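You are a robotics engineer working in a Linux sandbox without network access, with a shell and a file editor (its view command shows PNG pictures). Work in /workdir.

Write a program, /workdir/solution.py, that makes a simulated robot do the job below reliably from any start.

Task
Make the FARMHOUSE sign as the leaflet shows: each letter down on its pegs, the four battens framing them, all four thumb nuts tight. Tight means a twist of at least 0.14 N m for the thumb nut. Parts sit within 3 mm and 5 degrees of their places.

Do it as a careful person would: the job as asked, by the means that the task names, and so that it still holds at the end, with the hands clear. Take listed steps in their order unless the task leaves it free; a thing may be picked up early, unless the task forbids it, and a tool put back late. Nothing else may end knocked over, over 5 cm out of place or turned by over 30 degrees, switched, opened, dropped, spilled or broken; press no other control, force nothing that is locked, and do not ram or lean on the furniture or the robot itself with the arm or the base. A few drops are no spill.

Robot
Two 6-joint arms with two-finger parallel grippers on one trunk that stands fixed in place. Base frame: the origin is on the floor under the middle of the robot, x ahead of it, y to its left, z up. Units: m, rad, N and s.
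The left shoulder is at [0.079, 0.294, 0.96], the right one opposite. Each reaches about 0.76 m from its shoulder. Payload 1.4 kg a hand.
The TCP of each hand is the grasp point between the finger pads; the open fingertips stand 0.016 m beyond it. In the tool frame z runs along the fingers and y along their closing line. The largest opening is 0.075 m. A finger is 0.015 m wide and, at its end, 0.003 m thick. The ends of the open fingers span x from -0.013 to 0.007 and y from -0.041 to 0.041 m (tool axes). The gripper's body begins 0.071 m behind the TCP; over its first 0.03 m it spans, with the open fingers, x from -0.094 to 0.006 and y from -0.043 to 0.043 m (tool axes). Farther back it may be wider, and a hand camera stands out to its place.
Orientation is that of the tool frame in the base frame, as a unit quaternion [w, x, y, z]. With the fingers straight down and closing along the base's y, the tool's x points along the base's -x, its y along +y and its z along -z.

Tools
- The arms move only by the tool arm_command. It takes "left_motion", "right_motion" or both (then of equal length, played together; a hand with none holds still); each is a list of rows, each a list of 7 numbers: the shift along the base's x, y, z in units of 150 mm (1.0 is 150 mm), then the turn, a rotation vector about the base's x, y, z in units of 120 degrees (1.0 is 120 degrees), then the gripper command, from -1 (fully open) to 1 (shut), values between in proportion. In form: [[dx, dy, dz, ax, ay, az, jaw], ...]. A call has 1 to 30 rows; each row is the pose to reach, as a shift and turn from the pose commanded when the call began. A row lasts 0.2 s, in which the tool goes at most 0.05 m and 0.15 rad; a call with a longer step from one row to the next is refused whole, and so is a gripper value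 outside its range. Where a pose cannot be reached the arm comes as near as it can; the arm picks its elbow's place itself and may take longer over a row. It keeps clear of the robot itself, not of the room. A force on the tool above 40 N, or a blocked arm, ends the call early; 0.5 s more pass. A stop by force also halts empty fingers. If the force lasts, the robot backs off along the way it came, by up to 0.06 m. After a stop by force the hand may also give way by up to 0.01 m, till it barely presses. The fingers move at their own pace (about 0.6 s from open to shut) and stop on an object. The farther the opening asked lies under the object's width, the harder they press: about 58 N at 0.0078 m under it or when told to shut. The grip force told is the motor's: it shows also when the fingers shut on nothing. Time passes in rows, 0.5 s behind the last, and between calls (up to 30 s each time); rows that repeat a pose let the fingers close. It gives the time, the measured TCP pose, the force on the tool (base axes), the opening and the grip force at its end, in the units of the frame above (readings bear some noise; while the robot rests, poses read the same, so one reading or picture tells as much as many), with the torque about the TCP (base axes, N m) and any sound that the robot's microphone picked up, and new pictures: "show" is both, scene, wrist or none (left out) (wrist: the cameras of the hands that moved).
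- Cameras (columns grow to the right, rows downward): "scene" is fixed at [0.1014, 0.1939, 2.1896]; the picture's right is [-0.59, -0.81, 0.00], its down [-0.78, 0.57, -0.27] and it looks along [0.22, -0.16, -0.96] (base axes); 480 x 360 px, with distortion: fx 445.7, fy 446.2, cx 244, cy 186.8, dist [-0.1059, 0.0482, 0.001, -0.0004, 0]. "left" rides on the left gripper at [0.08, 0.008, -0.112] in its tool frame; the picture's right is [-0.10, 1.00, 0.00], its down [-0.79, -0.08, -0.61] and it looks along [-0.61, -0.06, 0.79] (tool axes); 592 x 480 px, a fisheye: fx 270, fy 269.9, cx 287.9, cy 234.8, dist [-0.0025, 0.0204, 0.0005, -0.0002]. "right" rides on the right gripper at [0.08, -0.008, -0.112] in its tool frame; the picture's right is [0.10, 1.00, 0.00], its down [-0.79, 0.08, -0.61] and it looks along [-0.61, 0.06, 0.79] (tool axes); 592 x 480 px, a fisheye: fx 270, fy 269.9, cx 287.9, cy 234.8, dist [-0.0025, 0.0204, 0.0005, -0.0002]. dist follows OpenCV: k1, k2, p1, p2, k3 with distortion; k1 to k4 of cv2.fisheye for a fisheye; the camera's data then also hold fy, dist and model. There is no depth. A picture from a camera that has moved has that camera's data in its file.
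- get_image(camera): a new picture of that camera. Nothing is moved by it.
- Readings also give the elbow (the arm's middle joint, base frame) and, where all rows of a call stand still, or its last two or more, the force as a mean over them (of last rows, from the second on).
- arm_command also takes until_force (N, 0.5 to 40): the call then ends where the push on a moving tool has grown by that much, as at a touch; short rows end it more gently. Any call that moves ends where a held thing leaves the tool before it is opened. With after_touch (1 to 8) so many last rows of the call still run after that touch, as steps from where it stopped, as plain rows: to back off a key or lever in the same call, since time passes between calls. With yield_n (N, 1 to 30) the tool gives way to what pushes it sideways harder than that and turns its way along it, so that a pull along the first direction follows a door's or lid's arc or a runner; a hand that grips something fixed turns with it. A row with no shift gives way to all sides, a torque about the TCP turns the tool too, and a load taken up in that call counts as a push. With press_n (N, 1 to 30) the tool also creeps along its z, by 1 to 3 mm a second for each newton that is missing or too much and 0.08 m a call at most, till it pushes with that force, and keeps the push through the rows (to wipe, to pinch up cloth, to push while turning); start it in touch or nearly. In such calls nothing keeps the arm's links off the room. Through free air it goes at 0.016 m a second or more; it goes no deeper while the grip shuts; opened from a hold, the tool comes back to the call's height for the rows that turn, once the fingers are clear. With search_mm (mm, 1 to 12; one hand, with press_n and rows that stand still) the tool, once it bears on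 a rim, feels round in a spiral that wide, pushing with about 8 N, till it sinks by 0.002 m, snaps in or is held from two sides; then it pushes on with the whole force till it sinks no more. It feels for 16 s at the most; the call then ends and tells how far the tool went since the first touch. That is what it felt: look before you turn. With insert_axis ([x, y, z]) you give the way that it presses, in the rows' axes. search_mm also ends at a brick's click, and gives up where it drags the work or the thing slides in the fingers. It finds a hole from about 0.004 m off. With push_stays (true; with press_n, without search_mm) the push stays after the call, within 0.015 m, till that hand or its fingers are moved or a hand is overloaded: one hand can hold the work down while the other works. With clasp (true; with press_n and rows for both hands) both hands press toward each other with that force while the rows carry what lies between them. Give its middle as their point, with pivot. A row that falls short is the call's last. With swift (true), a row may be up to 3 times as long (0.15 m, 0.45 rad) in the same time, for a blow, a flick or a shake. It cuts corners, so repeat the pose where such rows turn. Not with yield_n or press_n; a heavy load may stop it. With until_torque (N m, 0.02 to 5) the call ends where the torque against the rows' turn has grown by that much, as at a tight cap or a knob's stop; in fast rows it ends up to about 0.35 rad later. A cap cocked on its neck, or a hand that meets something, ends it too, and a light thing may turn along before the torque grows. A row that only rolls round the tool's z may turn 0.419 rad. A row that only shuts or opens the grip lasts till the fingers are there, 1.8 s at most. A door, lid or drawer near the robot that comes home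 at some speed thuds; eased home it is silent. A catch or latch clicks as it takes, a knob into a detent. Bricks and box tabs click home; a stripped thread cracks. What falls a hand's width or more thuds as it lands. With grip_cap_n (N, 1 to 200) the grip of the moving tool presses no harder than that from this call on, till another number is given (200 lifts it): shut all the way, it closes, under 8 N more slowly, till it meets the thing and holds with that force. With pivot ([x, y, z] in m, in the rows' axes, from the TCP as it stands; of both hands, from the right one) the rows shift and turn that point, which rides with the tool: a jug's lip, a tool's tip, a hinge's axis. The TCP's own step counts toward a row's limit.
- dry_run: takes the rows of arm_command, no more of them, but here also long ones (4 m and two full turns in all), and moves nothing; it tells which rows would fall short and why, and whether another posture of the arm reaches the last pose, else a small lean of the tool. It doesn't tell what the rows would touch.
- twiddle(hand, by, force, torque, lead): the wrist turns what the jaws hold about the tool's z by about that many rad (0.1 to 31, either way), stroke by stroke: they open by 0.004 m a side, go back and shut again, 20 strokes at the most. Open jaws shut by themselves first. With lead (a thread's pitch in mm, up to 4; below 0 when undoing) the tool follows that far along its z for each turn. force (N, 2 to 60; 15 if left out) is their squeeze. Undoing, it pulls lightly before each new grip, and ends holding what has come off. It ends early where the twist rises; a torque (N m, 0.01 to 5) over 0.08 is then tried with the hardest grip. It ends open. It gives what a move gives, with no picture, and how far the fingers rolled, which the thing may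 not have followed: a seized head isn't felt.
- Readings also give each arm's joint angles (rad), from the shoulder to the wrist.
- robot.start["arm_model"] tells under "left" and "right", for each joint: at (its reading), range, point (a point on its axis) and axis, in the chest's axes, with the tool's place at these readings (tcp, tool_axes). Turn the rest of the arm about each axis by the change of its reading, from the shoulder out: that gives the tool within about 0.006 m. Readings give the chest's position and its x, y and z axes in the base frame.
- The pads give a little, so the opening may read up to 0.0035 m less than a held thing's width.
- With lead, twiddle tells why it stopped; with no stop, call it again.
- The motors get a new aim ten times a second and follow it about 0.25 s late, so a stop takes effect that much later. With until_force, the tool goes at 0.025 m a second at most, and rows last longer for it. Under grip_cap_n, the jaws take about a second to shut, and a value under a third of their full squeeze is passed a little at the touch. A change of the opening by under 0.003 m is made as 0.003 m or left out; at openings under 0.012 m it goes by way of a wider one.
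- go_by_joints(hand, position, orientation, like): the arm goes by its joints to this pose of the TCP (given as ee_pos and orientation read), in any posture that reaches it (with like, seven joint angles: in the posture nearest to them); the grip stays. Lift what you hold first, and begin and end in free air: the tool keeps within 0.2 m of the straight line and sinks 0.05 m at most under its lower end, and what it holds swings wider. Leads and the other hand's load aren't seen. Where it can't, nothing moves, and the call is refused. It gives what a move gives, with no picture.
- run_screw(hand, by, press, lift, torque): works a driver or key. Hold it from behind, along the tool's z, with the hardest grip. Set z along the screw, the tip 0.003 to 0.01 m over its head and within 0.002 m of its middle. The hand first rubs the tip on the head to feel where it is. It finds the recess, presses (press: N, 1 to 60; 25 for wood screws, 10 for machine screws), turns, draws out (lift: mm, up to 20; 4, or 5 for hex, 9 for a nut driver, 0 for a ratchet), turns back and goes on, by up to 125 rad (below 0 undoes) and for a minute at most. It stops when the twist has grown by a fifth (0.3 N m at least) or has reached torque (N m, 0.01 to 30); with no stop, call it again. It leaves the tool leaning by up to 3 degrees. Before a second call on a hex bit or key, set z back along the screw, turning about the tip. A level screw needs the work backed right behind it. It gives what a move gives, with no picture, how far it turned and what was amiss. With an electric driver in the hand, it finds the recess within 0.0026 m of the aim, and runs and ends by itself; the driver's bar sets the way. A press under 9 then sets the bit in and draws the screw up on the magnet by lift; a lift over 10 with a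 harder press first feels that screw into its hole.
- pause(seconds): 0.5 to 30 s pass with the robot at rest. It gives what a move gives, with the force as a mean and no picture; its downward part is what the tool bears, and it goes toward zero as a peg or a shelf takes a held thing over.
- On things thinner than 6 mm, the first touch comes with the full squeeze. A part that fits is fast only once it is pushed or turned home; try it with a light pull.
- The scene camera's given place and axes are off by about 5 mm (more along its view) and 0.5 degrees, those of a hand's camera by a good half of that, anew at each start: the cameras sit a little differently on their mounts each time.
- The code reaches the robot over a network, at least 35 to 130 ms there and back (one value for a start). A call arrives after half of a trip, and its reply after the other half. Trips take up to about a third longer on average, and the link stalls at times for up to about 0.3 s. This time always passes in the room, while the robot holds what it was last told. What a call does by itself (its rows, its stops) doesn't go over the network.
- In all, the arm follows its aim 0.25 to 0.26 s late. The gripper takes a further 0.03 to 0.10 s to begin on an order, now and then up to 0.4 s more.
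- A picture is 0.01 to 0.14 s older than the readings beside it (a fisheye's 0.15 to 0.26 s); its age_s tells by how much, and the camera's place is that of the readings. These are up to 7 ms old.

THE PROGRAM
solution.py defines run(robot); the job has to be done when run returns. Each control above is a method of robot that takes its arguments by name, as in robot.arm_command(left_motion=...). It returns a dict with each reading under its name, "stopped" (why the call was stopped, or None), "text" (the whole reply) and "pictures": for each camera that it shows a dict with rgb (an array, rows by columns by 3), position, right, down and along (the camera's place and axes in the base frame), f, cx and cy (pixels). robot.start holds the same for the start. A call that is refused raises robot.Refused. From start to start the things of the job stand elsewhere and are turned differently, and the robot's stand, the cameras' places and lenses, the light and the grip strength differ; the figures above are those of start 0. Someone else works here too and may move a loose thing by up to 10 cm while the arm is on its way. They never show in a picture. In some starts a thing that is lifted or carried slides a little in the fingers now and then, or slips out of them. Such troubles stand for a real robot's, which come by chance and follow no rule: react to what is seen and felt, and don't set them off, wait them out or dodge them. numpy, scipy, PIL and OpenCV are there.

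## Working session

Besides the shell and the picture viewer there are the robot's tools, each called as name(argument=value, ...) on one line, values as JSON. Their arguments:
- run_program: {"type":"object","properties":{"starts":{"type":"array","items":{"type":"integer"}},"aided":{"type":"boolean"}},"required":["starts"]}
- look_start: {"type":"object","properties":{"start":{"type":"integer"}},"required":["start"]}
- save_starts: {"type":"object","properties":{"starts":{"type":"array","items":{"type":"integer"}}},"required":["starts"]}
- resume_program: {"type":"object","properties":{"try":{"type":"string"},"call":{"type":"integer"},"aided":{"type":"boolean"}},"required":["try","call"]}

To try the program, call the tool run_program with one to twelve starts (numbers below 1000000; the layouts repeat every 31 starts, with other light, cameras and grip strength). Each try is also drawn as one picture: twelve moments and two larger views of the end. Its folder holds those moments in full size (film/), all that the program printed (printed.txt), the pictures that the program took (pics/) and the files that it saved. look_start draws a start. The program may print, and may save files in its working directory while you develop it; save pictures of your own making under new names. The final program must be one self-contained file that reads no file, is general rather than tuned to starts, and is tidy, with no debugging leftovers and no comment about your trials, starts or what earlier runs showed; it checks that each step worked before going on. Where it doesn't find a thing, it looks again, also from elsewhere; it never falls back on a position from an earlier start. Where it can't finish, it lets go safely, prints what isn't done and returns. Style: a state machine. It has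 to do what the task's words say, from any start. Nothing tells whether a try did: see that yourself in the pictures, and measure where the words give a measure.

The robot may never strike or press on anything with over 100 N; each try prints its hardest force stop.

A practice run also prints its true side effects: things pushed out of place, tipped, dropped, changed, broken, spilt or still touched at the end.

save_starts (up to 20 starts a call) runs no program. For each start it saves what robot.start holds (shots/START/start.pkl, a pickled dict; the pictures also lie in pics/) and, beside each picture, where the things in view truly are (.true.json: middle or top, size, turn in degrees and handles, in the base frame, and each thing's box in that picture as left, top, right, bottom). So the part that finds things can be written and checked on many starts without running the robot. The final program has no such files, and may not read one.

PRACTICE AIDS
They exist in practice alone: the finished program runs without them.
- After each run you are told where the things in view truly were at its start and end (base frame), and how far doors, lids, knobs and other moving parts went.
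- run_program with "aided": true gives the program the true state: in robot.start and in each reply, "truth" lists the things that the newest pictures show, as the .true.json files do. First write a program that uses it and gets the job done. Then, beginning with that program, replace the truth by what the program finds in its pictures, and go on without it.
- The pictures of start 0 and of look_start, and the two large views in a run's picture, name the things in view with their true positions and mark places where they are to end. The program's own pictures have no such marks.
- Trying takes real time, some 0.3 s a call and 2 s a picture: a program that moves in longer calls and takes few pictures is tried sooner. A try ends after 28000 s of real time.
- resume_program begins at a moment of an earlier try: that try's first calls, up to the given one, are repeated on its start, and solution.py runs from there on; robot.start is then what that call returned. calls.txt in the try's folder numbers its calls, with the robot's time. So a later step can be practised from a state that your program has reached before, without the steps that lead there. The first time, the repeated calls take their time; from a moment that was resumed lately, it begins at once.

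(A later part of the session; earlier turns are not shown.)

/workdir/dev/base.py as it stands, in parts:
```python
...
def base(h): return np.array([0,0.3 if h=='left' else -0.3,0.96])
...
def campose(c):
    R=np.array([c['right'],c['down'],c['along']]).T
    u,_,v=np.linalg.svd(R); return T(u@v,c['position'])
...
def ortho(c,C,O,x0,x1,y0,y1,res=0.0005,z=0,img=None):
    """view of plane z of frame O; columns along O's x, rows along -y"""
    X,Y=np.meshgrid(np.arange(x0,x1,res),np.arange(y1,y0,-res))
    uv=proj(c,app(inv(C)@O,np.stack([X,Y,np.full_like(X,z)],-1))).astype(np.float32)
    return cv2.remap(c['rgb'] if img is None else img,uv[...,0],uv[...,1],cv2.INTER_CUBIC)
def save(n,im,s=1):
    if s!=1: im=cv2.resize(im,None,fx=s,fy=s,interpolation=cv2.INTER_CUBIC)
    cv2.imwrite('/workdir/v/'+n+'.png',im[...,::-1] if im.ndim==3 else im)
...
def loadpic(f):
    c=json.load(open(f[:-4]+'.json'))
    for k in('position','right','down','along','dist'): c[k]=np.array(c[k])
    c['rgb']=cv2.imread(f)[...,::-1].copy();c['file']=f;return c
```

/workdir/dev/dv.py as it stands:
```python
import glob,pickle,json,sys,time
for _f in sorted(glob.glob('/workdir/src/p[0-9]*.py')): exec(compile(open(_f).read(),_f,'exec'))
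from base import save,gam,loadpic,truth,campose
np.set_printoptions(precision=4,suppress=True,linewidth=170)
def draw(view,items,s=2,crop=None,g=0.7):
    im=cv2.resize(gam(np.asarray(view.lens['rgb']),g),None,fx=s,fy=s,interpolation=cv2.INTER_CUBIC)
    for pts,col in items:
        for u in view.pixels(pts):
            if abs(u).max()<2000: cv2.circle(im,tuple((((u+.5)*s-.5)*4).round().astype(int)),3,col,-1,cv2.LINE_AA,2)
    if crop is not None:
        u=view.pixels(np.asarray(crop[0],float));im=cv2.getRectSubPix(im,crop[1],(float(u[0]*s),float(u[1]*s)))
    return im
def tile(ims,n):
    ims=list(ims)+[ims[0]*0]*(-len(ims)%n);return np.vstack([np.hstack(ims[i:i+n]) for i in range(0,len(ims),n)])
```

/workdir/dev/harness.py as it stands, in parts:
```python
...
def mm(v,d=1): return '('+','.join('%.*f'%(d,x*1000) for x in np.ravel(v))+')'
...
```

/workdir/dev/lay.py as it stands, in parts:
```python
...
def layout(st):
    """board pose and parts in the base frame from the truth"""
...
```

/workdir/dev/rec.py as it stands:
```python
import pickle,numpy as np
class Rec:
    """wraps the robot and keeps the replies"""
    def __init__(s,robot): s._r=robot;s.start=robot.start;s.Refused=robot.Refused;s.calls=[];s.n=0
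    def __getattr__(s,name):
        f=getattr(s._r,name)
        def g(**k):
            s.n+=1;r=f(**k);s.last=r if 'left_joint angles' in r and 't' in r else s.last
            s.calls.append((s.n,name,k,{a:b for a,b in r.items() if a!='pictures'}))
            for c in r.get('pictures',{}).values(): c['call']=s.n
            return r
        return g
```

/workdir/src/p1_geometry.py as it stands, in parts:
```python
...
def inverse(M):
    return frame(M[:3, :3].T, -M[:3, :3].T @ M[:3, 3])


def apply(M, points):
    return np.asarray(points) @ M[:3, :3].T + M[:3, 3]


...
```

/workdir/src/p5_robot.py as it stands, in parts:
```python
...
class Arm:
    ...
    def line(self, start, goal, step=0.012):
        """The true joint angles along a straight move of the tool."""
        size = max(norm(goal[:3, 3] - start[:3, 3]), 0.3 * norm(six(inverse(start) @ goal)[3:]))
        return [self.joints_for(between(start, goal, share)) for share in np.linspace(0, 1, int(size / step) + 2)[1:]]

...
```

```bash
cd /workdir/dev; cat lay.py; cat > pl6.py <<'E'
from lay import *
from harness import mm
for st in range(31):
    B,T=layout(st);o=[]
    for t in T:
        c=np.array(t['centre']);b=apply(inverse(B),c)
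        if 'nut' in t['name']:
            r=min(norm(c[:2]-SHOULDER[s][:2]-[.06,0]) for s in SIDES);o.append('%s r%.3f t%d%s'%(mm(b[:2],0),r,t['tilt'],'*' if r>.675 else ''))
        if 'leaf' in t['name']: o.append('LEAF%s %s y%d t%d'%(mm(b[:2],0),t['size'],t['yaw'],t['tilt']))
    print(st,'x%.2f'%B[0,3],*o)
E
python3 pl6.py; python3 - <<'E'
from dv import *
ims=[]
for s in (2,5,8,9,13,16):
    im=cv2.imread('/workdir/shots/%d/pics/000_scene.png'%s)[...,::-1][0:270,40:400];im=cv2.resize(im,None,fx=1.5,fy=1.5,interpolation=cv2.INTER_CUBIC).copy();cv2.putText(im,str(s),(5,20),0,.7,(255,255,0),2);ims.append(im)
save('o',tile(ims,3))
E
```

```text
from dv import *
SP=pickle.load(open('/workdir/dev/startposes.pkl','rb'))
def layout(st):
    """board pose and parts in the base frame from the truth"""
    Bs=[]
    for h in SIDES:
        c=loadpic(f'/workdir/shots/{st}/pics/000_{h}.png');tool,g=SP[st,h]
        Bs.append(campose(c)@inverse(tool@nominal_mount(h)))
    T=truth(st);L=[t for t in T if t['name']=='long batten']
    x=np.mean([B[0,3] for B in Bs]);y=np.mean([B[1,3] for B in Bs]);yaw=np.mean([yaw_of(B) for B in Bs])
    return flat(x,y,0.748,yaw),T
if __name__=='__main__':
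    ims=[]
    for st in range(31):
        B,T=layout(st);s=520
        im=np.full((360,640,3),255,np.uint8)
        def px(P): P=np.asarray(P);return np.int32(np.c_[320-P[:,1]*s-20,360-(P[:,0]-0.13)*s])
        def poly(P,c,th=1): cv2.polylines(im,[px(P)],True,c,th)
        poly(apply(B@MAT_PLACE,at_height(MAT.outline,0)),(0,160,0));poly(apply(B,at_height(BOARD.outline,0)),(90,60,20))
        for t in T:
            M=flat(*t['centre'],t['yaw']*DEG);n=t['name']
            if 'letter' in n: sh=LETTERS[n[4].upper()];c=(0,0,200)
            elif 'short' in n: sh=SHORT;c=(220,100,0)
            elif 'long' in n: sh=LONG;c=(220,100,0)
            elif 'nut' in n: sh=NUT;c=(0,0,0)
            else: continue
            poly(apply(M,at_height(sh.outline,0)),c if t['tilt']<3 else (255,0,255),1 if t['tilt']<3 else 2)
        for sd in SIDES:
            o=SHOULDER[sd]+[0.06,0,0];a=np.linspace(-np.pi/2,np.pi/2,60)
            cv2.polylines(im,[px(o+0.49*np.c_[np.cos(a),np.sin(a),0*a])],False,(170,170,170),1)
        cv2.putText(im,str(st),(5,20),0,0.7,(0,0,0),2);ims.append(im)
    save('lay0',tile(ims[:12],3));save('lay1',tile(ims[12:24],3));save('lay2',tile(ims[24:],3))
0 x0.41 (-370,162) r0.526 t0 (135,224) r0.567 t0 (-465,168) r0.540 t0
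1 x0.46 (-364,155) r0.571 t0 (358,180) r0.608 t0 (-388,113) r0.527 t0
2 x0.41 (-270,338) r0.702 t0* (345,253) r0.623 t0 (-380,207) r0.561 t180
3 x0.47 (-341,247) r0.646 t0 (343,117) r0.533 t0 (-349,38) r0.438 t0
4 x0.41 (-245,237) r0.620 t0 (250,237) r0.580 t0 (-415,76) r0.449 t0
5 x0.51 (-369,223) r0.688 t0* (313,270) r0.715 t0* (-416,-12) r0.467 t0
6 x0.47 (-362,228) r0.631 t0 (280,231) r0.649 t0 (-432,-128) r0.277 t0
7 x0.42 (-315,196) r0.565 t0 (289,251) r0.610 t0 (-345,6) r0.376 t0
8 x0.47 (-306,233) r0.660 t0 (278,280) r0.700 t0* (-433,19) r0.432 t0
9 x0.51 (-308,272) r0.719 t0* (307,108) r0.556 t0 (-353,-40) r0.407 t0
10 x0.36 (-338,154) r0.458 t0 (310,234) r0.551 t0 (-425,-42) r0.255 t0
11 x0.40 (-336,224) r0.575 t0 (230,316) r0.655 t0 (-459,176) r0.543 t0
12 x0.47 (-268,265) r0.674 t0 (361,199) r0.635 t0 (-346,-15) r0.384 t0
13 x0.46 (-349,100) r0.525 t0 (290,301) r0.710 t0* (-337,-17) r0.415 t0
14 x0.41 (-374,236) r0.585 t0 (349,74) r0.438 t0 (-474,154) r0.518 t180
15 x0.42 (-349,158) r0.508 t0 (346,265) r0.646 t0 (-419,54) r0.410 t0
16 x0.48 (-305,259) r0.695 t0* (348,134) r0.569 t0 (-395,-106) r0.326 t0
17 x0.47 (-358,144) r0.577 t0 (232,275) r0.670 t0 (-479,74) r0.533 t123
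18 x0.42 (-232,209) r0.586 t0 (256,243) r0.589 t0 (-413,86) r0.465 t0
19 x0.41 (-348,242) r0.600 t0 (305,271) r0.628 t0 (-435,128) r0.487 t0
20 x0.46 (-254,205) r0.625 t0 (33,212) r0.635 t0 (-425,27) r0.432 t0
21 x0.42 (-356,168) r0.524 t0 (254,320) r0.682 t0* (-428,167) r0.530 t0
22 x0.35 (-326,324) r0.603 t0 (223,210) r0.514 t0 (-434,144) r0.430 t0
23 x0.52 (-238,260) r0.729 t0* (291,226) r0.672 t0 (-426,-9) r0.484 t0
24 x0.46 (-213,202) r0.622 t0 (297,250) r0.650 t0 (-433,163) r0.579 t0
25 x0.46 (-312,199) r0.614 t180 (337,252) r0.631 t0 (-428,-180) r0.281 t0
26 x0.41 (-191,220) r0.610 t0 (298,281) r0.652 t0 (-463,186) r0.522 t180
27 x0.47 (-38,217) r0.671 t0 (328,140) r0.554 t0 (-433,79) r0.497 t0
28 x0.42 (-345,296) r0.667 t0 (194,199) r0.561 t0 (-429,117) r0.483 t0
29 x0.47 (-326,211) r0.627 t0 (155,217) r0.633 t0 (-447,157) r0.587 t0
30 x0.43 (-73,181) r0.592 t0 (164,190) r0.582 t0 (-415,78) r0.471 t0
```

View /workdir/v/o.png

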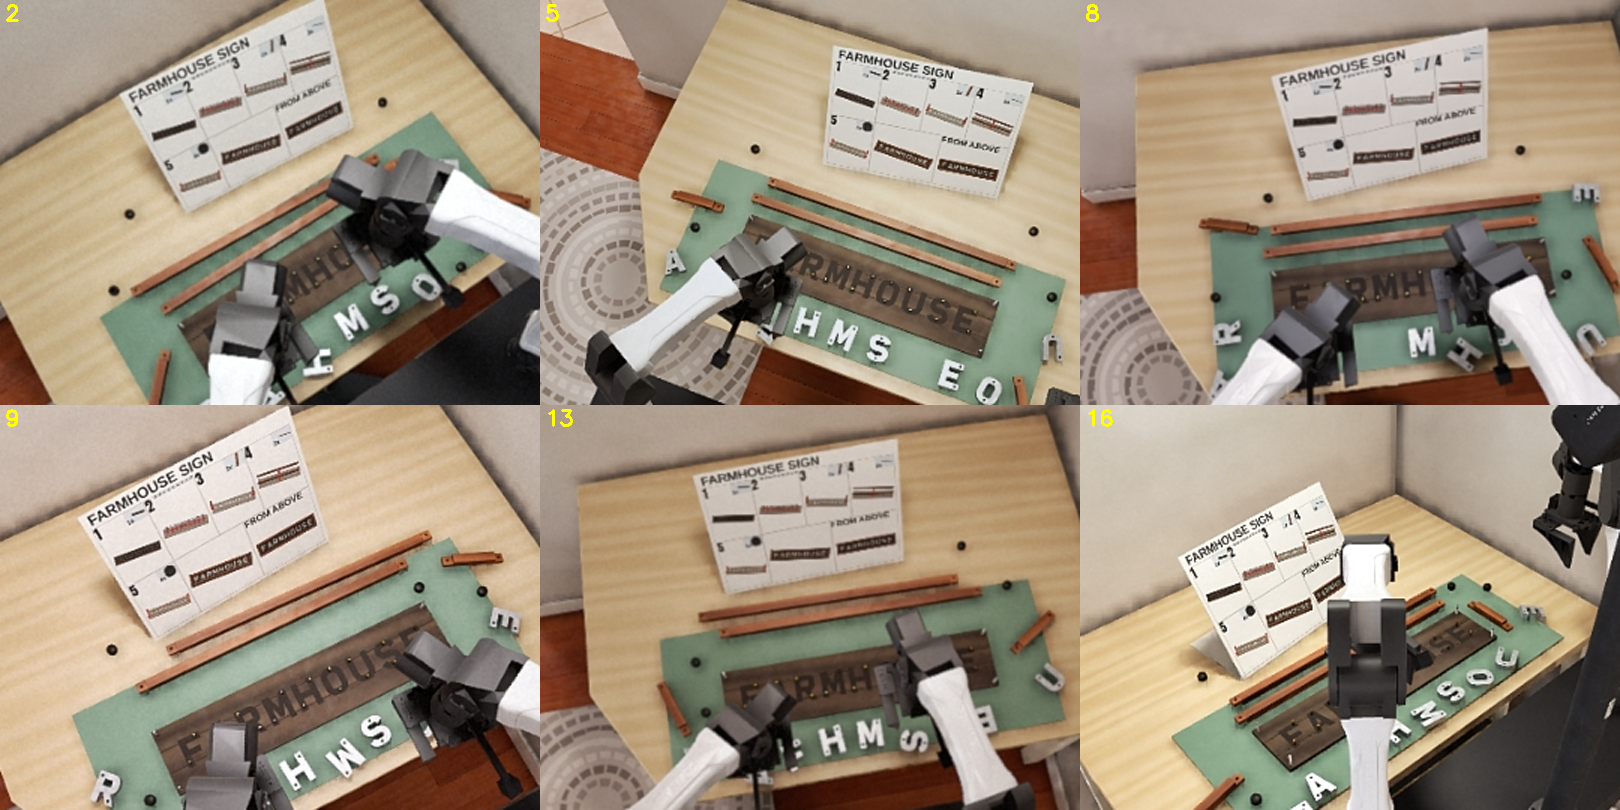

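```bash
cd /workdir/dev; cat > lf.py <<'E'
from lay import *
from harness import mm
import base
ims=[]
for st in range(31):
    B,T=layout(st);c=loadpic(f'/workdir/shots/{st}/pics/000_scene.png');C=campose(c)
    im=base.ortho(c,C,B,-.5,.5,.12,.45,.002,TABLE_Z).copy()
    for t in T:
        if 'nut' in t['name']:
            b=apply(inverse(B),np.array(t['centre']));cv2.circle(im,(int((b[0]+.5)/.002),int((.45-b[1])/.002)),9,(255,0,0),1)
    for u in(-.3,-.2,-.1,0,.1,.2,.3): cv2.line(im,(int((u+.5)/.002),0),(int((u+.5)/.002),200),(0,0,255),1)
    for v in(.2,.3): cv2.line(im,(0,int((.45-v)/.002)),(500,int((.45-v)/.002)),(0,0,255),1)
    cv2.putText(im,str(st),(3,18),0,.7,(0,0,0),2);ims.append(im)
save('o',tile(ims,4))
E
python3 lf.py
```

```text
(no output)
```

View /workdir/v/o.png

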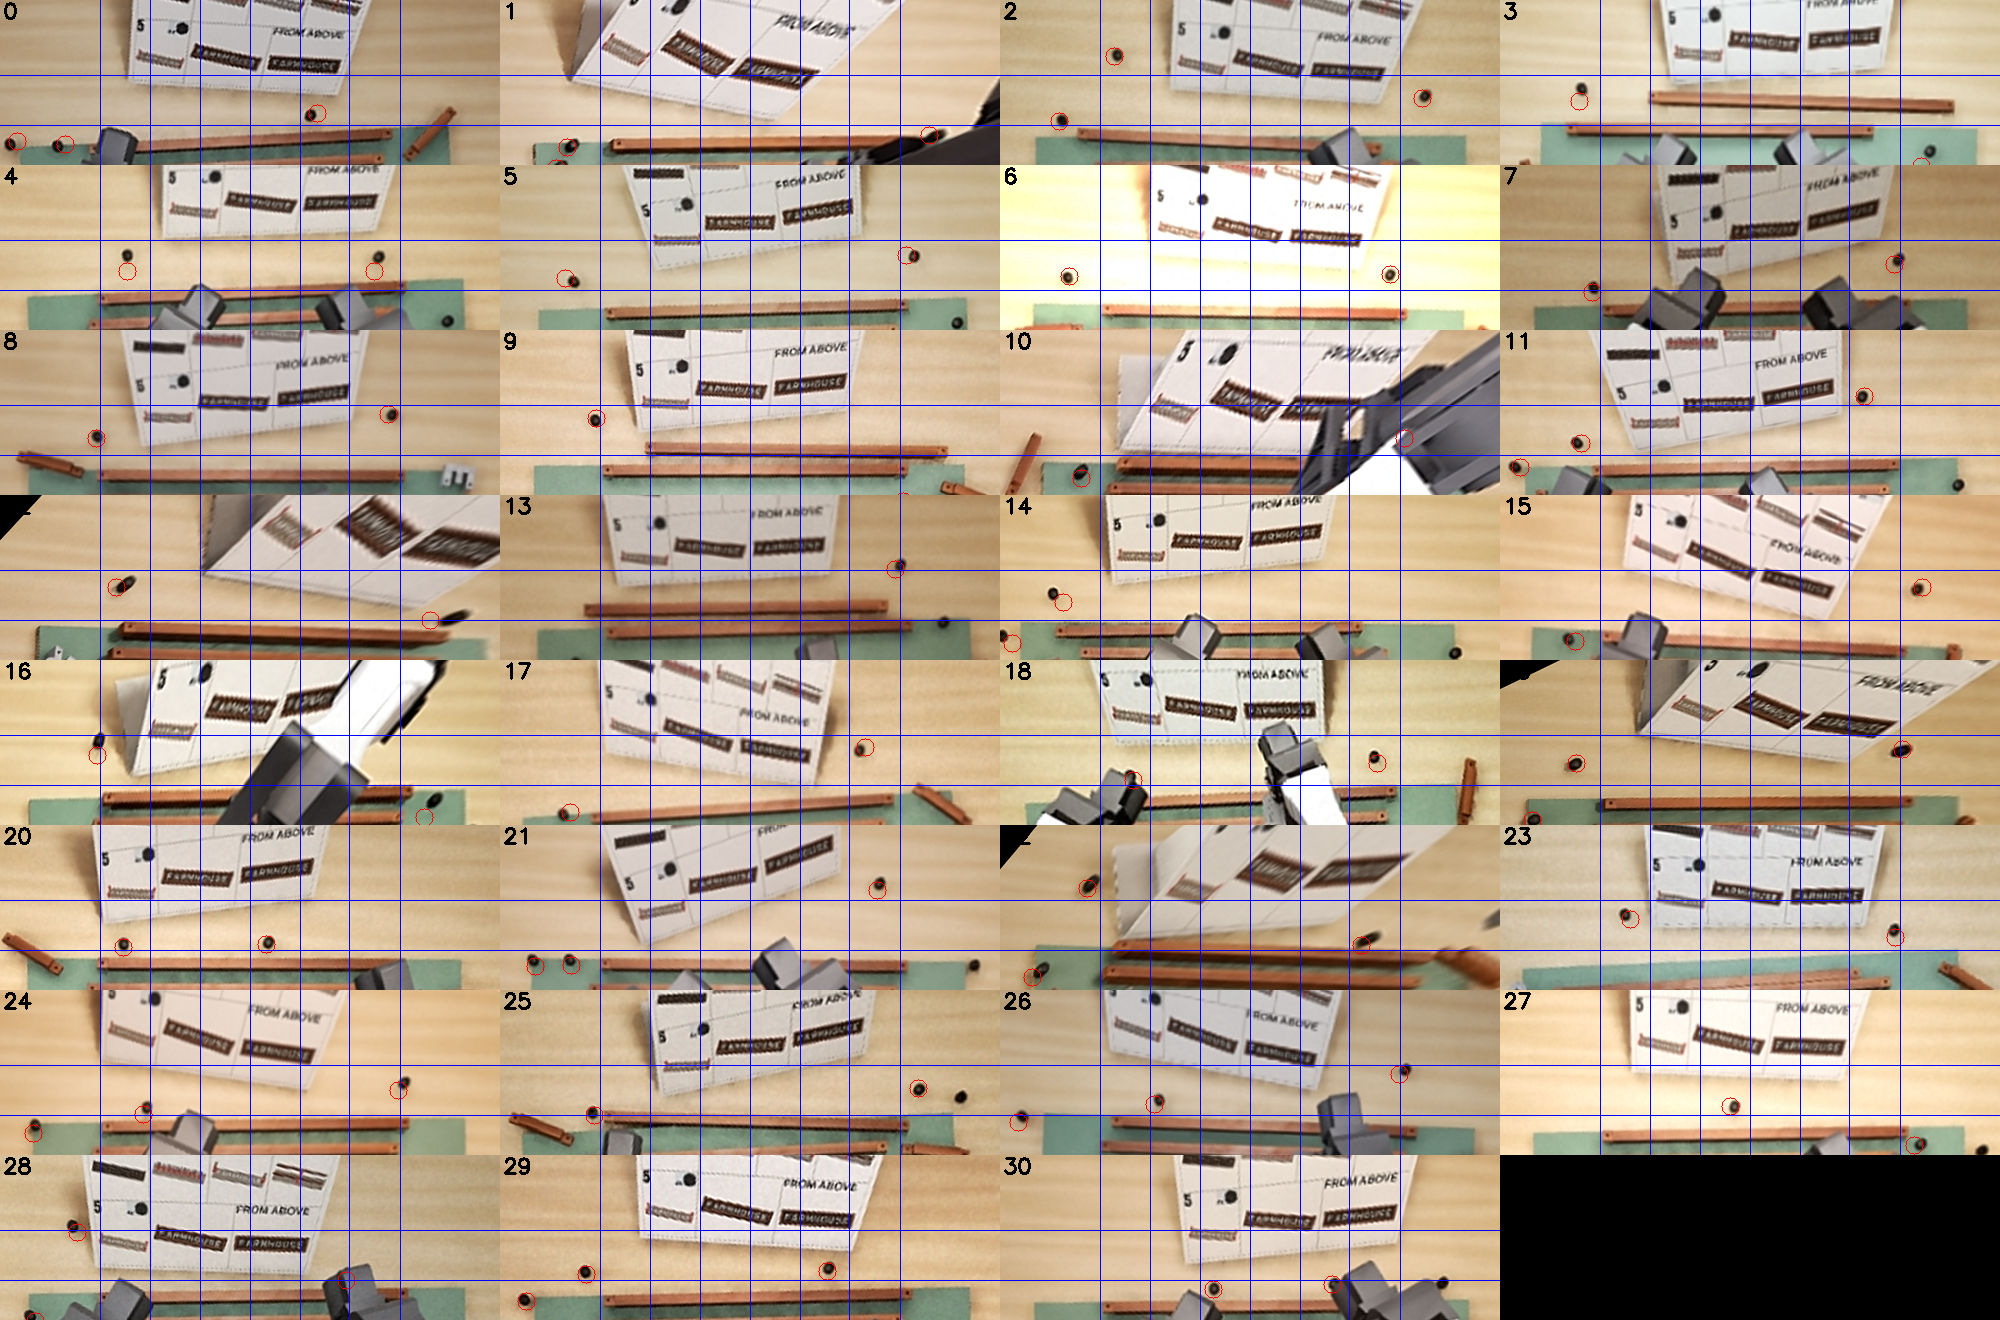

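```bash
cd /workdir; wc -l src/*.py; cat src/p1_geometry.py src/p5_robot.py
```

```text
   139 src/p1_geometry.py
   340 src/p2_shapes.py
   169 src/p3_view.py
   273 src/p4_find.py
   325 src/p5_robot.py
   471 src/p6_plan.py
   154 src/p7_cell.py
   473 src/p8_job.py
  2344 total
"""Builds the FARMHOUSE sign: nine letters, two short battens, two long battens, four thumb nuts.

Every part is found in the hand cameras' pictures, measured again in the fingers and steered onto
its pegs or studs against the board as the same picture shows it. Lengths are in metres and angles
in radians; the shapes of the parts are written in millimetres.
"""
import cv2
import numpy as np
from numpy.linalg import norm

MM = 0.001
DEG = np.pi / 180
UP = np.array([0.0, 0.0, 1.0])
SIDES = ("left", "right")


# ---------------------------------------------------------------- rigid motions

def turn(vector):
    return cv2.Rodrigues(np.asarray(vector, float))[0]


def turn_vector(R):
    w = np.array([R[2, 1] - R[1, 2], R[0, 2] - R[2, 0], R[1, 0] - R[0, 1]]) / 2
    sine, cosine = norm(w), (np.trace(R) - 1) / 2
    if cosine < -0.99:
        return cv2.Rodrigues(R)[0].ravel()
    return w * (np.arctan2(sine, cosine) / sine if sine > 1e-12 else 1.0)


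def frame(R=None, at=None):
    M = np.eye(4)
    if R is not None:
        M[:3, :3] = R
    if at is not None:
        M[:3, 3] = at
    return M


def shift(x=0.0, y=0.0, z=0.0):
    return frame(at=(x, y, z))


def flat(x, y, z, yaw):
    return frame(turn(UP * yaw), (x, y, z))


def small(d):
    """The motion for six numbers: a shift and a turn vector."""
    return frame(turn(d[3:6]), d[:3])


def six(M):
    return np.r_[M[:3, 3], turn_vector(M[:3, :3])]


def inverse(M):
    return frame(M[:3, :3].T, -M[:3, :3].T @ M[:3, 3])


def apply(M, points):
    return np.asarray(points) @ M[:3, :3].T + M[:3, 3]


def between(A, B, share):
    R = turn(share * turn_vector(B[:3, :3] @ A[:3, :3].T)) @ A[:3, :3]
    return frame(R, A[:3, 3] + share * (B[:3, 3] - A[:3, 3]))


def yaw_of(M):
    return np.arctan2(M[1, 0], M[0, 0])


def tilt_of(M):
    return np.arccos(np.clip(M[2, 2], -1, 1))


def wrap(angle):
    return (angle + np.pi) % (2 * np.pi) - np.pi


def unit(v):
    return v / (norm(v, axis=-1, keepdims=True) + 1e-12)


def quaternion(R):
    v = turn_vector(R)
    return [float(a) for a in np.r_[np.cos(norm(v) / 2), unit(v) * np.sin(norm(v) / 2)]]


# ---------------------------------------------------------------- the arm's links

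DOWN = np.diag([-1.0, 1.0, -1.0])
JOINT_AXES = np.array([[0, 0, 1], [0, 1, 0], [0, 1, 0], [0, 1, 0], [1, 0, 0], [0, 0, 1]], float)
JOINT_POINTS = np.array([[60, 0, 0], [80, 0, 0], [80, 0, 264], [325, 0, 324], [325, 0, 250], [325, 0, 250]]) * MM
TOOL_AT_ZERO = frame(DOWN, np.array([281, 0, 83.7]) * MM)
SHOULDER = {"left": np.array([0, 0.3, 0.96]), "right": np.array([0, -0.3, 0.96])}
UPPER_ARM, FOREARM, WRIST = 0.264, np.hypot(0.245, 0.06), 0.074
ELBOW_STRAIGHT = -np.arctan2(0.245, 0.06)
JOINT_LOW = np.array([-1.9, -1.0, ELBOW_STRAIGHT + 0.3, -177.5 * DEG, -87.5 * DEG, -117.5 * DEG])
JOINT_HIGH = np.array([1.9, 1.9, 1.3, -2.5 * DEG, 87.5 * DEG, 117.5 * DEG])


def forward(side, q, with_jacobian=False):
    M = frame(at=SHOULDER[side])
    axes, points = [], []
    for axis, point, angle in zip(JOINT_AXES, JOINT_POINTS, q):
        axes.append(M[:3, :3] @ axis)
        points.append(apply(M, point))
        R = turn(axis * angle)
        M = M @ frame(R, point - R @ point)
    M = M @ TOOL_AT_ZERO
    if not with_jacobian:
        return M
    return M, np.vstack([np.cross(axes, M[:3, 3] - np.array(points)).T, np.transpose(axes)])


def backward(side, M):
    """The joint angles of a tool pose, elbow up; beyond its reach the arm is taken as stretched."""
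    R = M[:3, :3] @ DOWN
    wrist = M[:3, 3] - SHOULDER[side] + R @ (JOINT_POINTS[5] - TOOL_AT_ZERO[:3, 3]) - JOINT_POINTS[0]
    swing = np.arctan2(wrist[1], wrist[0])
    Q = turn(-swing * UP) @ R
    pitch = np.arctan2(Q[0, 2], Q[2, 2])
    x = np.hypot(wrist[0], wrist[1]) - 0.02 + WRIST * np.sin(pitch)
    z = wrist[2] + WRIST * np.cos(pitch)
    a, b = UPPER_ARM, FOREARM
    d = np.clip(np.hypot(x, z), 0.05, a + b - 1e-9)
    shoulder = np.arctan2(x, z) - np.arccos((a * a + d * d - b * b) / (2 * a * d))
    elbow = np.pi - np.arccos((a * a + b * b - d * d) / (2 * a * b)) + ELBOW_STRAIGHT
    return np.array([swing, shoulder, elbow, pitch - shoulder - elbow,
                     -np.arcsin(np.clip(Q[1, 2], -1, 1)), np.arctan2(Q[1, 0], Q[1, 1])])


def pointing(yaw, pitch=0.0, lean=0.0):
    """Fingers down, the camera looking toward yaw; pitch lifts the fingers that way, lean sideways."""
    return turn(UP * yaw) @ turn([0, -pitch, 0]) @ turn([lean, 0, 0]) @ DOWN


# ---------------------------------------------------------------- where the arms truly are

PLAY = np.array([6, 29, 15, 21, 18, 14]) * 1e-3
SAG = np.array([0, 5, 3, -1, 0, 0]) * 1e-3
BACKLASH = np.array([3.2, 2, 0.5, 3, 3.4, 3.2]) * 1e-3
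FLEX = np.array([0, 45, 0, 94, 88, 0]) * 1e-3
STIFFNESS = np.array([80, 80, 80, 10, 10, 10.0])
MODEL_DOUBT = np.diag(np.square([0.8 * MM] * 3 + [0.003] * 3))
FULL_OPENING = 0.075


class Calibration:
    """A Kalman filter over the board's pose and, for each arm, the errors of its readings.

    An arm has six numbers each for joint offsets, the tool's seat, backlash and flex.
    """

    def __init__(self):
        arm = np.r_[np.zeros(12), BACKLASH, FLEX]
        doubt = np.r_[[0.02] * 3, [0.06] * 3, [1.5 * MM] * 3, [0.006] * 3, [0.001] * 6, [0.02] * 6]
        self.state = np.r_[0.45, 0, 0.748, -np.pi / 2, arm, arm]
        self.covariance = np.diag(np.square(np.r_[0.2, 0.2, 0.01, 0.3, doubt, doubt]))

    @staticmethod
    def place(side):
        start = 4 + 24 * SIDES.index(side)
        return slice(start, start + 24)

    @property
    def board(self):
        return flat(*self.state[:4])

    @staticmethod
    def weight_levers(side, q):
        M, J = forward(side, q, True)
        centre = M[:3, :3] @ [-0.044, 0, -0.1]
        return -(J[:3] + np.cross(J[3:].T, centre).T)[2]

    def terms(self, side):
        return self.state[self.place(side)].reshape(4, 6)

    def true_joints(self, side, q, way):
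        offsets, _, backlash, flex = self.terms(side)
        return q + offsets - backlash * way + flex * self.weight_levers(side, q + offsets)

    def read_joints(self, side, q, way):
        offsets, _, backlash, flex = self.terms(side)
        return q - offsets + backlash * way - flex * self.weight_levers(side, q)

    def predict(self, side, q, way):
        """The tool's pose, and how its pose against the board changes with the state."""
        true = self.true_joints(side, q, way)
        M, J = forward(side, true, True)
        M = M @ small(self.terms(side)[1])
        to_tool = np.kron(np.eye(2), M[:3, :3].T)
        J = to_tool @ J
        H = np.zeros((6, len(self.state)))
        H[:3, :3] = -M[:3, :3].T
        H[:, 3] = -to_tool @ np.r_[np.cross(UP, M[:3, 3] - self.state[:3]), UP]
        H[:, self.place(side)] = np.c_[J, np.eye(6), -J * way, J * self.weight_levers(side, true)]
        return M, H

    def doubt(self, side, q, way):
        H = self.predict(side, q, way)[1]
        return H @ self.covariance @ H.T + MODEL_DOUBT

    def loosen_board(self, amount):
        self.covariance[[0, 1, 3], [0, 1, 3]] += np.square([amount, amount, amount / 0.3])

    def update(self, side, q, way, on_board, information):
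        """Takes in the tool's pose as it was seen in the board's frame."""
        noise = np.linalg.inv(information + np.eye(6)) + MODEL_DOUBT
        before = self.state.copy()
        for _ in range(3):
            M, H = self.predict(side, q, way)
            surprise = six(inverse(M) @ self.board @ on_board) + H @ (self.state - before)
            gain = self.covariance @ H.T @ np.linalg.inv(H @ self.covariance @ H.T + noise)
            self.state = before + gain @ surprise
        self.covariance -= gain @ H @ self.covariance
        self.covariance = (self.covariance + self.covariance.T) / 2
        drifting = np.arange(6) + self.place(side).start
        self.covariance[drifting, drifting] += 0.0002 ** 2
        self.loosen_board(0.05 * MM)


class Arm:
    """One arm. Friction holds each joint back by its play, so commands lead the joint by as much."""

    def __init__(self, side, calibration, reply):
        self.side, self.calibration = side, calibration
        self.outward = -1 if side == "left" else 1
        self.mount, self.gains = None, None
        self.play = {1: PLAY - SAG, -1: PLAY + SAG}
        self.read(reply)
        self.command = self.q.copy()
        self.jaw = -1.0
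        self.in_step = False
        self.refused = []

    def read(self, reply):
        q = np.array(reply[self.side + "_joint angles"])[[0, 1, 3, 4, 5, 6]] - np.array([0, 0, 1, 1, 1, 0]) * np.pi / 2
        self.q = q * ([-1, 1, 1, 1, 1, 1] if self.side == "left" else [1, 1, 1, 1, -1, -1])
        self.opening = reply[self.side + "_opening"]
        self.twist = reply[self.side + "_moment"][2]

    @property
    def way(self):
        return np.tanh(2 * (self.command - self.q) / PLAY)

    @property
    def joints(self):
        return self.calibration.true_joints(self.side, self.q, self.way)

    @property
    def seat(self):
        return small(self.calibration.terms(self.side)[1])

    @property
    def tool(self):
        return self.tool_at(self.joints)

    def tool_at(self, joints):
        """The tool's pose in the board's frame."""
        return inverse(self.calibration.board) @ forward(self.side, joints) @ self.seat

    def joints_for(self, tool):
        return backward(self.side, self.calibration.board @ tool @ inverse(self.seat))

    def room(self, joints):
        """How far the joints keep from their ends, in radians."""
        q = joints - self.calibration.terms(self.side)[0]
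        return min((q - JOINT_LOW - PLAY).min(), (JOINT_HIGH - PLAY - q).min())

    def plays(self, joints):
        """The leads that move the joints up and down; the shoulder's grow with the arm's reach."""
        load = np.array([1, 1 - 0.36 * joints[2], 1, 1, 1, 1])
        return self.play[1] * load, -self.play[-1] * load

    def commands_for(self, path, push=None):
        """Commands that take the true joints along a path; push is a force to add at its end."""
        aim, command, commands = self.joints, self.command.copy(), []
        travel = np.abs(path - aim).max(0)
        present = np.clip(self.command - self.q, -1.4 * PLAY, 1.4 * PLAY) * (travel < 0.02)
        resting = (travel <= 0.001) & ((np.arange(6) == 2) | (push is not None))
        command = np.where(resting, self.q + np.mean(self.plays(aim), 0), command)
        self.last_way = np.zeros(6)
        for joints in path:
            way = np.sign(joints - aim) * (np.abs(joints - aim) > 0.001)
            up, down = self.plays(joints)
            lead = np.where(way > 0, np.maximum(up, present), np.minimum(down, present))
            command = np.where(way != 0, self.calibration.read_joints(self.side, joints, way) + lead, command)
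            aim = np.where(way != 0, joints, aim)
            self.last_way = np.where(way != 0, way, self.last_way)
            commands.append(command)
        if push is not None:
            commands += [command + share * self.strain(np.r_[push, 0, 0, 0]) for share in (0.33, 0.67, 1)]
        return list(np.clip(commands, JOINT_LOW - [0, 0, 0.15, 0, 0, 0], JOINT_HIGH))

    def strain(self, wrench):
        """What a force and a torque at the tool, in the board's axes, add to the joints' commands."""
        return self.rates(self.tool[:3, 3]).T @ wrench / STIFFNESS

    def rates(self, point):
        """How a point that rides with the tool shifts and turns for each joint, in the board's axes."""
        M, J = forward(self.side, self.joints, True)
        board = self.calibration.board
        lever = apply(board, point) - M[:3, 3]
        return np.kron(np.eye(2), board[:3, :3].T) @ np.r_[J[:3] + np.cross(J[3:].T, lever).T, J[3:]]

    def line(self, start, goal, step=0.012):
        """The true joint angles along a straight move of the tool."""
        size = max(norm(goal[:3, 3] - start[:3, 3]), 0.3 * norm(six(inverse(start) @ goal)[3:]))
        return [self.joints_for(between(start, goal, share)) for share in np.linspace(0, 1, int(size / step) + 2)[1:]]

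    def learn_play(self, before):
        for way, lead in zip((1, -1), self.plays(self.q)):
            sure = (self.last_way == way) & (way * (self.q - before) > 0.004)
            ratio = np.clip((self.command - self.q) / lead, 0.4, 1.6)
            self.play[way] = np.where(sure, self.play[way] * (0.9 + 0.1 * ratio), self.play[way])


class Trouble(Exception):
    """A step did not work."""


class Body:
    """The robot: moves the arms along paths of true joint angles and takes pictures."""

    def __init__(self, robot):
        self.robot = robot
        self.calibration = Calibration()
        self.arms = {side: Arm(side, self.calibration, robot.start) for side in SIDES}

    def read(self, reply):
        for arm in self.arms.values():
            arm.read(reply)
        return reply

    def take_command(self, arm):
        """Rows count from the commanded pose, which only a move by joints states outright."""
        M = forward(arm.side, np.clip(arm.q, JOINT_LOW, JOINT_HIGH))
        for rise in (0.01, 0.04):
            goal = shift(z=rise) @ M
            try:
                self.robot.go_by_joints(hand=arm.side, position=goal[:3, 3].tolist(), orientation=quaternion(goal[:3, :3]))
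            except self.robot.Refused:
                continue
            arm.command, arm.in_step = backward(arm.side, goal), True
            break
        self.read(self.robot.pause(seconds=0.5))

    @staticmethod
    def rows(arm, commands, jaw):
        origin = forward(arm.side, arm.command)
        poses = [forward(arm.side, command) for command in commands]
        return [[*((M[:3, 3] - origin[:3, 3]) / 0.15).tolist(),
                 *(turn_vector(M[:3, :3] @ origin[:3, :3].T) / (120 * DEG)).tolist(), float(jaw)] for M in poses]

    def send(self, commands, **options):
        """Plays equally long lists of joint commands, by arm."""
        steps = {arm: [arm.command] for arm in commands}
        for index in range(len(next(iter(commands.values())))):
            size = 0
            for arm, own in commands.items():
                A, B = forward(arm.side, steps[arm][-1]), forward(arm.side, own[index])
                size = max(size, norm(B[:3, 3] - A[:3, 3]) / 0.045, norm(six(inverse(A) @ B)[3:]) / 0.135)
            for arm, own in commands.items():
                steps[arm] += list(np.linspace(steps[arm][-1], own[index], int(size) + 2)[1:])
        for first in range(1, len(next(iter(steps.values()))), 22):
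            batch = {arm: own[first:first + 22] for arm, own in steps.items()}
            self.play({arm: self.rows(arm, own, arm.jaw) for arm, own in batch.items()},
                      {arm: own[-1] for arm, own in batch.items()}, **options)

    def play(self, rows, ends, **options):
        """Plays rows, by arm, that end at the given joint commands."""
        reply = self.read(self.robot.arm_command(**{arm.side + "_motion": own for arm, own in rows.items()}, **options))
        short = bool(reply["stopped"]) or "short" in reply["text"]
        for arm, end in ends.items():
            arm.command = arm.q.copy() if short else end
            arm.in_step &= not short
        if short:
            raise Trouble("the move ended early: " + (reply["stopped"] or "out of reach"))

    def follow(self, paths, push=None, free=True):
        """Takes arms along paths of true joint angles, together, and lets them come to rest."""
        for arm, path in paths.items():
            if min(joints[2] for joints in path) < ELBOW_STRAIGHT + 0.01:
                raise Trouble("the way is out of reach")
            if not arm.in_step:
                self.take_command(arm)
        before = {arm: arm.q for arm in paths}
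        commands = {arm: arm.commands_for(path, push) for arm, path in paths.items()}
        length = max(map(len, commands.values())) + 2
        self.send({arm: own + own[-1:] * (length - len(own)) for arm, own in commands.items()})
        if free and push is None:
            for arm in paths:
                arm.learn_play(before[arm])

    def move(self, goals, step=0.012, **options):
        """Moves tools, by arm, straight to their poses."""
        starts = {arm: arm.tool for arm in goals}
        size = max(max(norm(goals[arm][:3, 3] - M[:3, 3]), 0.3 * norm(six(inverse(M) @ goals[arm])[3:]))
                   for arm, M in starts.items())
        shares = np.linspace(0, 1, int(size / step) + 2)[1:]
        self.follow({arm: [arm.joints_for(between(M, goals[arm], share)) for share in shares]
                     for arm, M in starts.items()}, **options)

    def settle(self, goals, tolerance):
        """Moves tools to their poses, again where the readings show them off."""
        for _ in range(3):
            self.move(goals, 0.007)
            goals = {arm: goal for arm, goal in goals.items() if norm(arm.tool[:3, 3] - goal[:3, 3]) > tolerance}
            if not goals:
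                break

    def stir(self, arms, force, twist):
        """Lets tools that bear on something push once round sideways, and twist to and fro."""
        wrenches = [np.r_[force * np.cos(angle), force * np.sin(angle), 0, 0, 0, twist * np.sin(2 * angle + force)]
                    for angle in np.arange(0, 391, 30) * DEG] + [np.zeros(6)]
        self.send({arm: [arm.command + arm.strain(wrench) for wrench in wrenches] for arm in arms})

    def stroke(self, arm, path, opening, squeeze):
        """Opens the fingers, swings along a path of true joint angles, grips and swings back."""
        commands = arm.commands_for(np.array(path + path[-2::-1]))
        out, back = commands[:len(path)], commands[len(path):]
        rows = (self.rows(arm, [arm.command] + out + out[-1:], 1 - 2 * opening / FULL_OPENING)
                + self.rows(arm, out[-1:] + back + back[-1:], 1.0))
        arm.jaw = 1.0
        self.play({arm: rows}, {arm: back[-1]}, swift=True, grip_cap_n=squeeze)

    def allows(self, arm, tool):
        """Whether the robot would go to a pose without meeting itself; notes a pose that it would not."""
        joints = arm.joints_for(tool)
        commands = np.linspace(arm.command, self.calibration.read_joints(arm.side, joints, 0), 6)[1:]
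        reply = self.robot.dry_run(**{arm.side + "_motion": self.rows(arm, commands, arm.jaw)})
        short = "5" in reply.get(arm.side + " hand would fall short", "").split("(")[0]
        if short:
            arm.refused.append(joints)
        return not short

    def relax(self, arms):
        """Takes the push out of arms, so that they stay where they are when the fingers let go."""
        self.send({arm: [arm.q + np.mean(arm.plays(arm.q), 0)] * 2 for arm in arms})

    def jaws(self, openings):
        for arm, opening in openings.items():
            arm.jaw = float(np.clip(1 - 2 * opening / FULL_OPENING, -1, 1))
        self.send({arm: [arm.command] * 3 for arm in openings}, grip_cap_n=200)

    def look(self, arm):
        picture = self.robot.get_image(camera=arm.side)["pictures"][arm.side]
        if arm.mount is None:
            self.find_fingers(arm, picture)
        return View(picture, arm.tool, arm.mount, arm.opening, np.ones(3) if arm.gains is None else arm.gains)

    @staticmethod
    def find_fingers(arm, picture):
        """Takes the camera's place on the hand from the outline of the fingers."""
        mount = nominal_mount(arm.side)
        view = View(picture, np.eye(4), mount, arm.opening, np.ones(3))
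        prior = np.diag(1 / np.square([5 * MM] * 3 + [1e-5] * 3))
        fit = view.align(finger_edges(arm.opening), inverse(mount), prior, (14, 8, 4, 2, 2))
        arm.mount = inverse(fit.pose) if fit.share > 0.6 else mount
```

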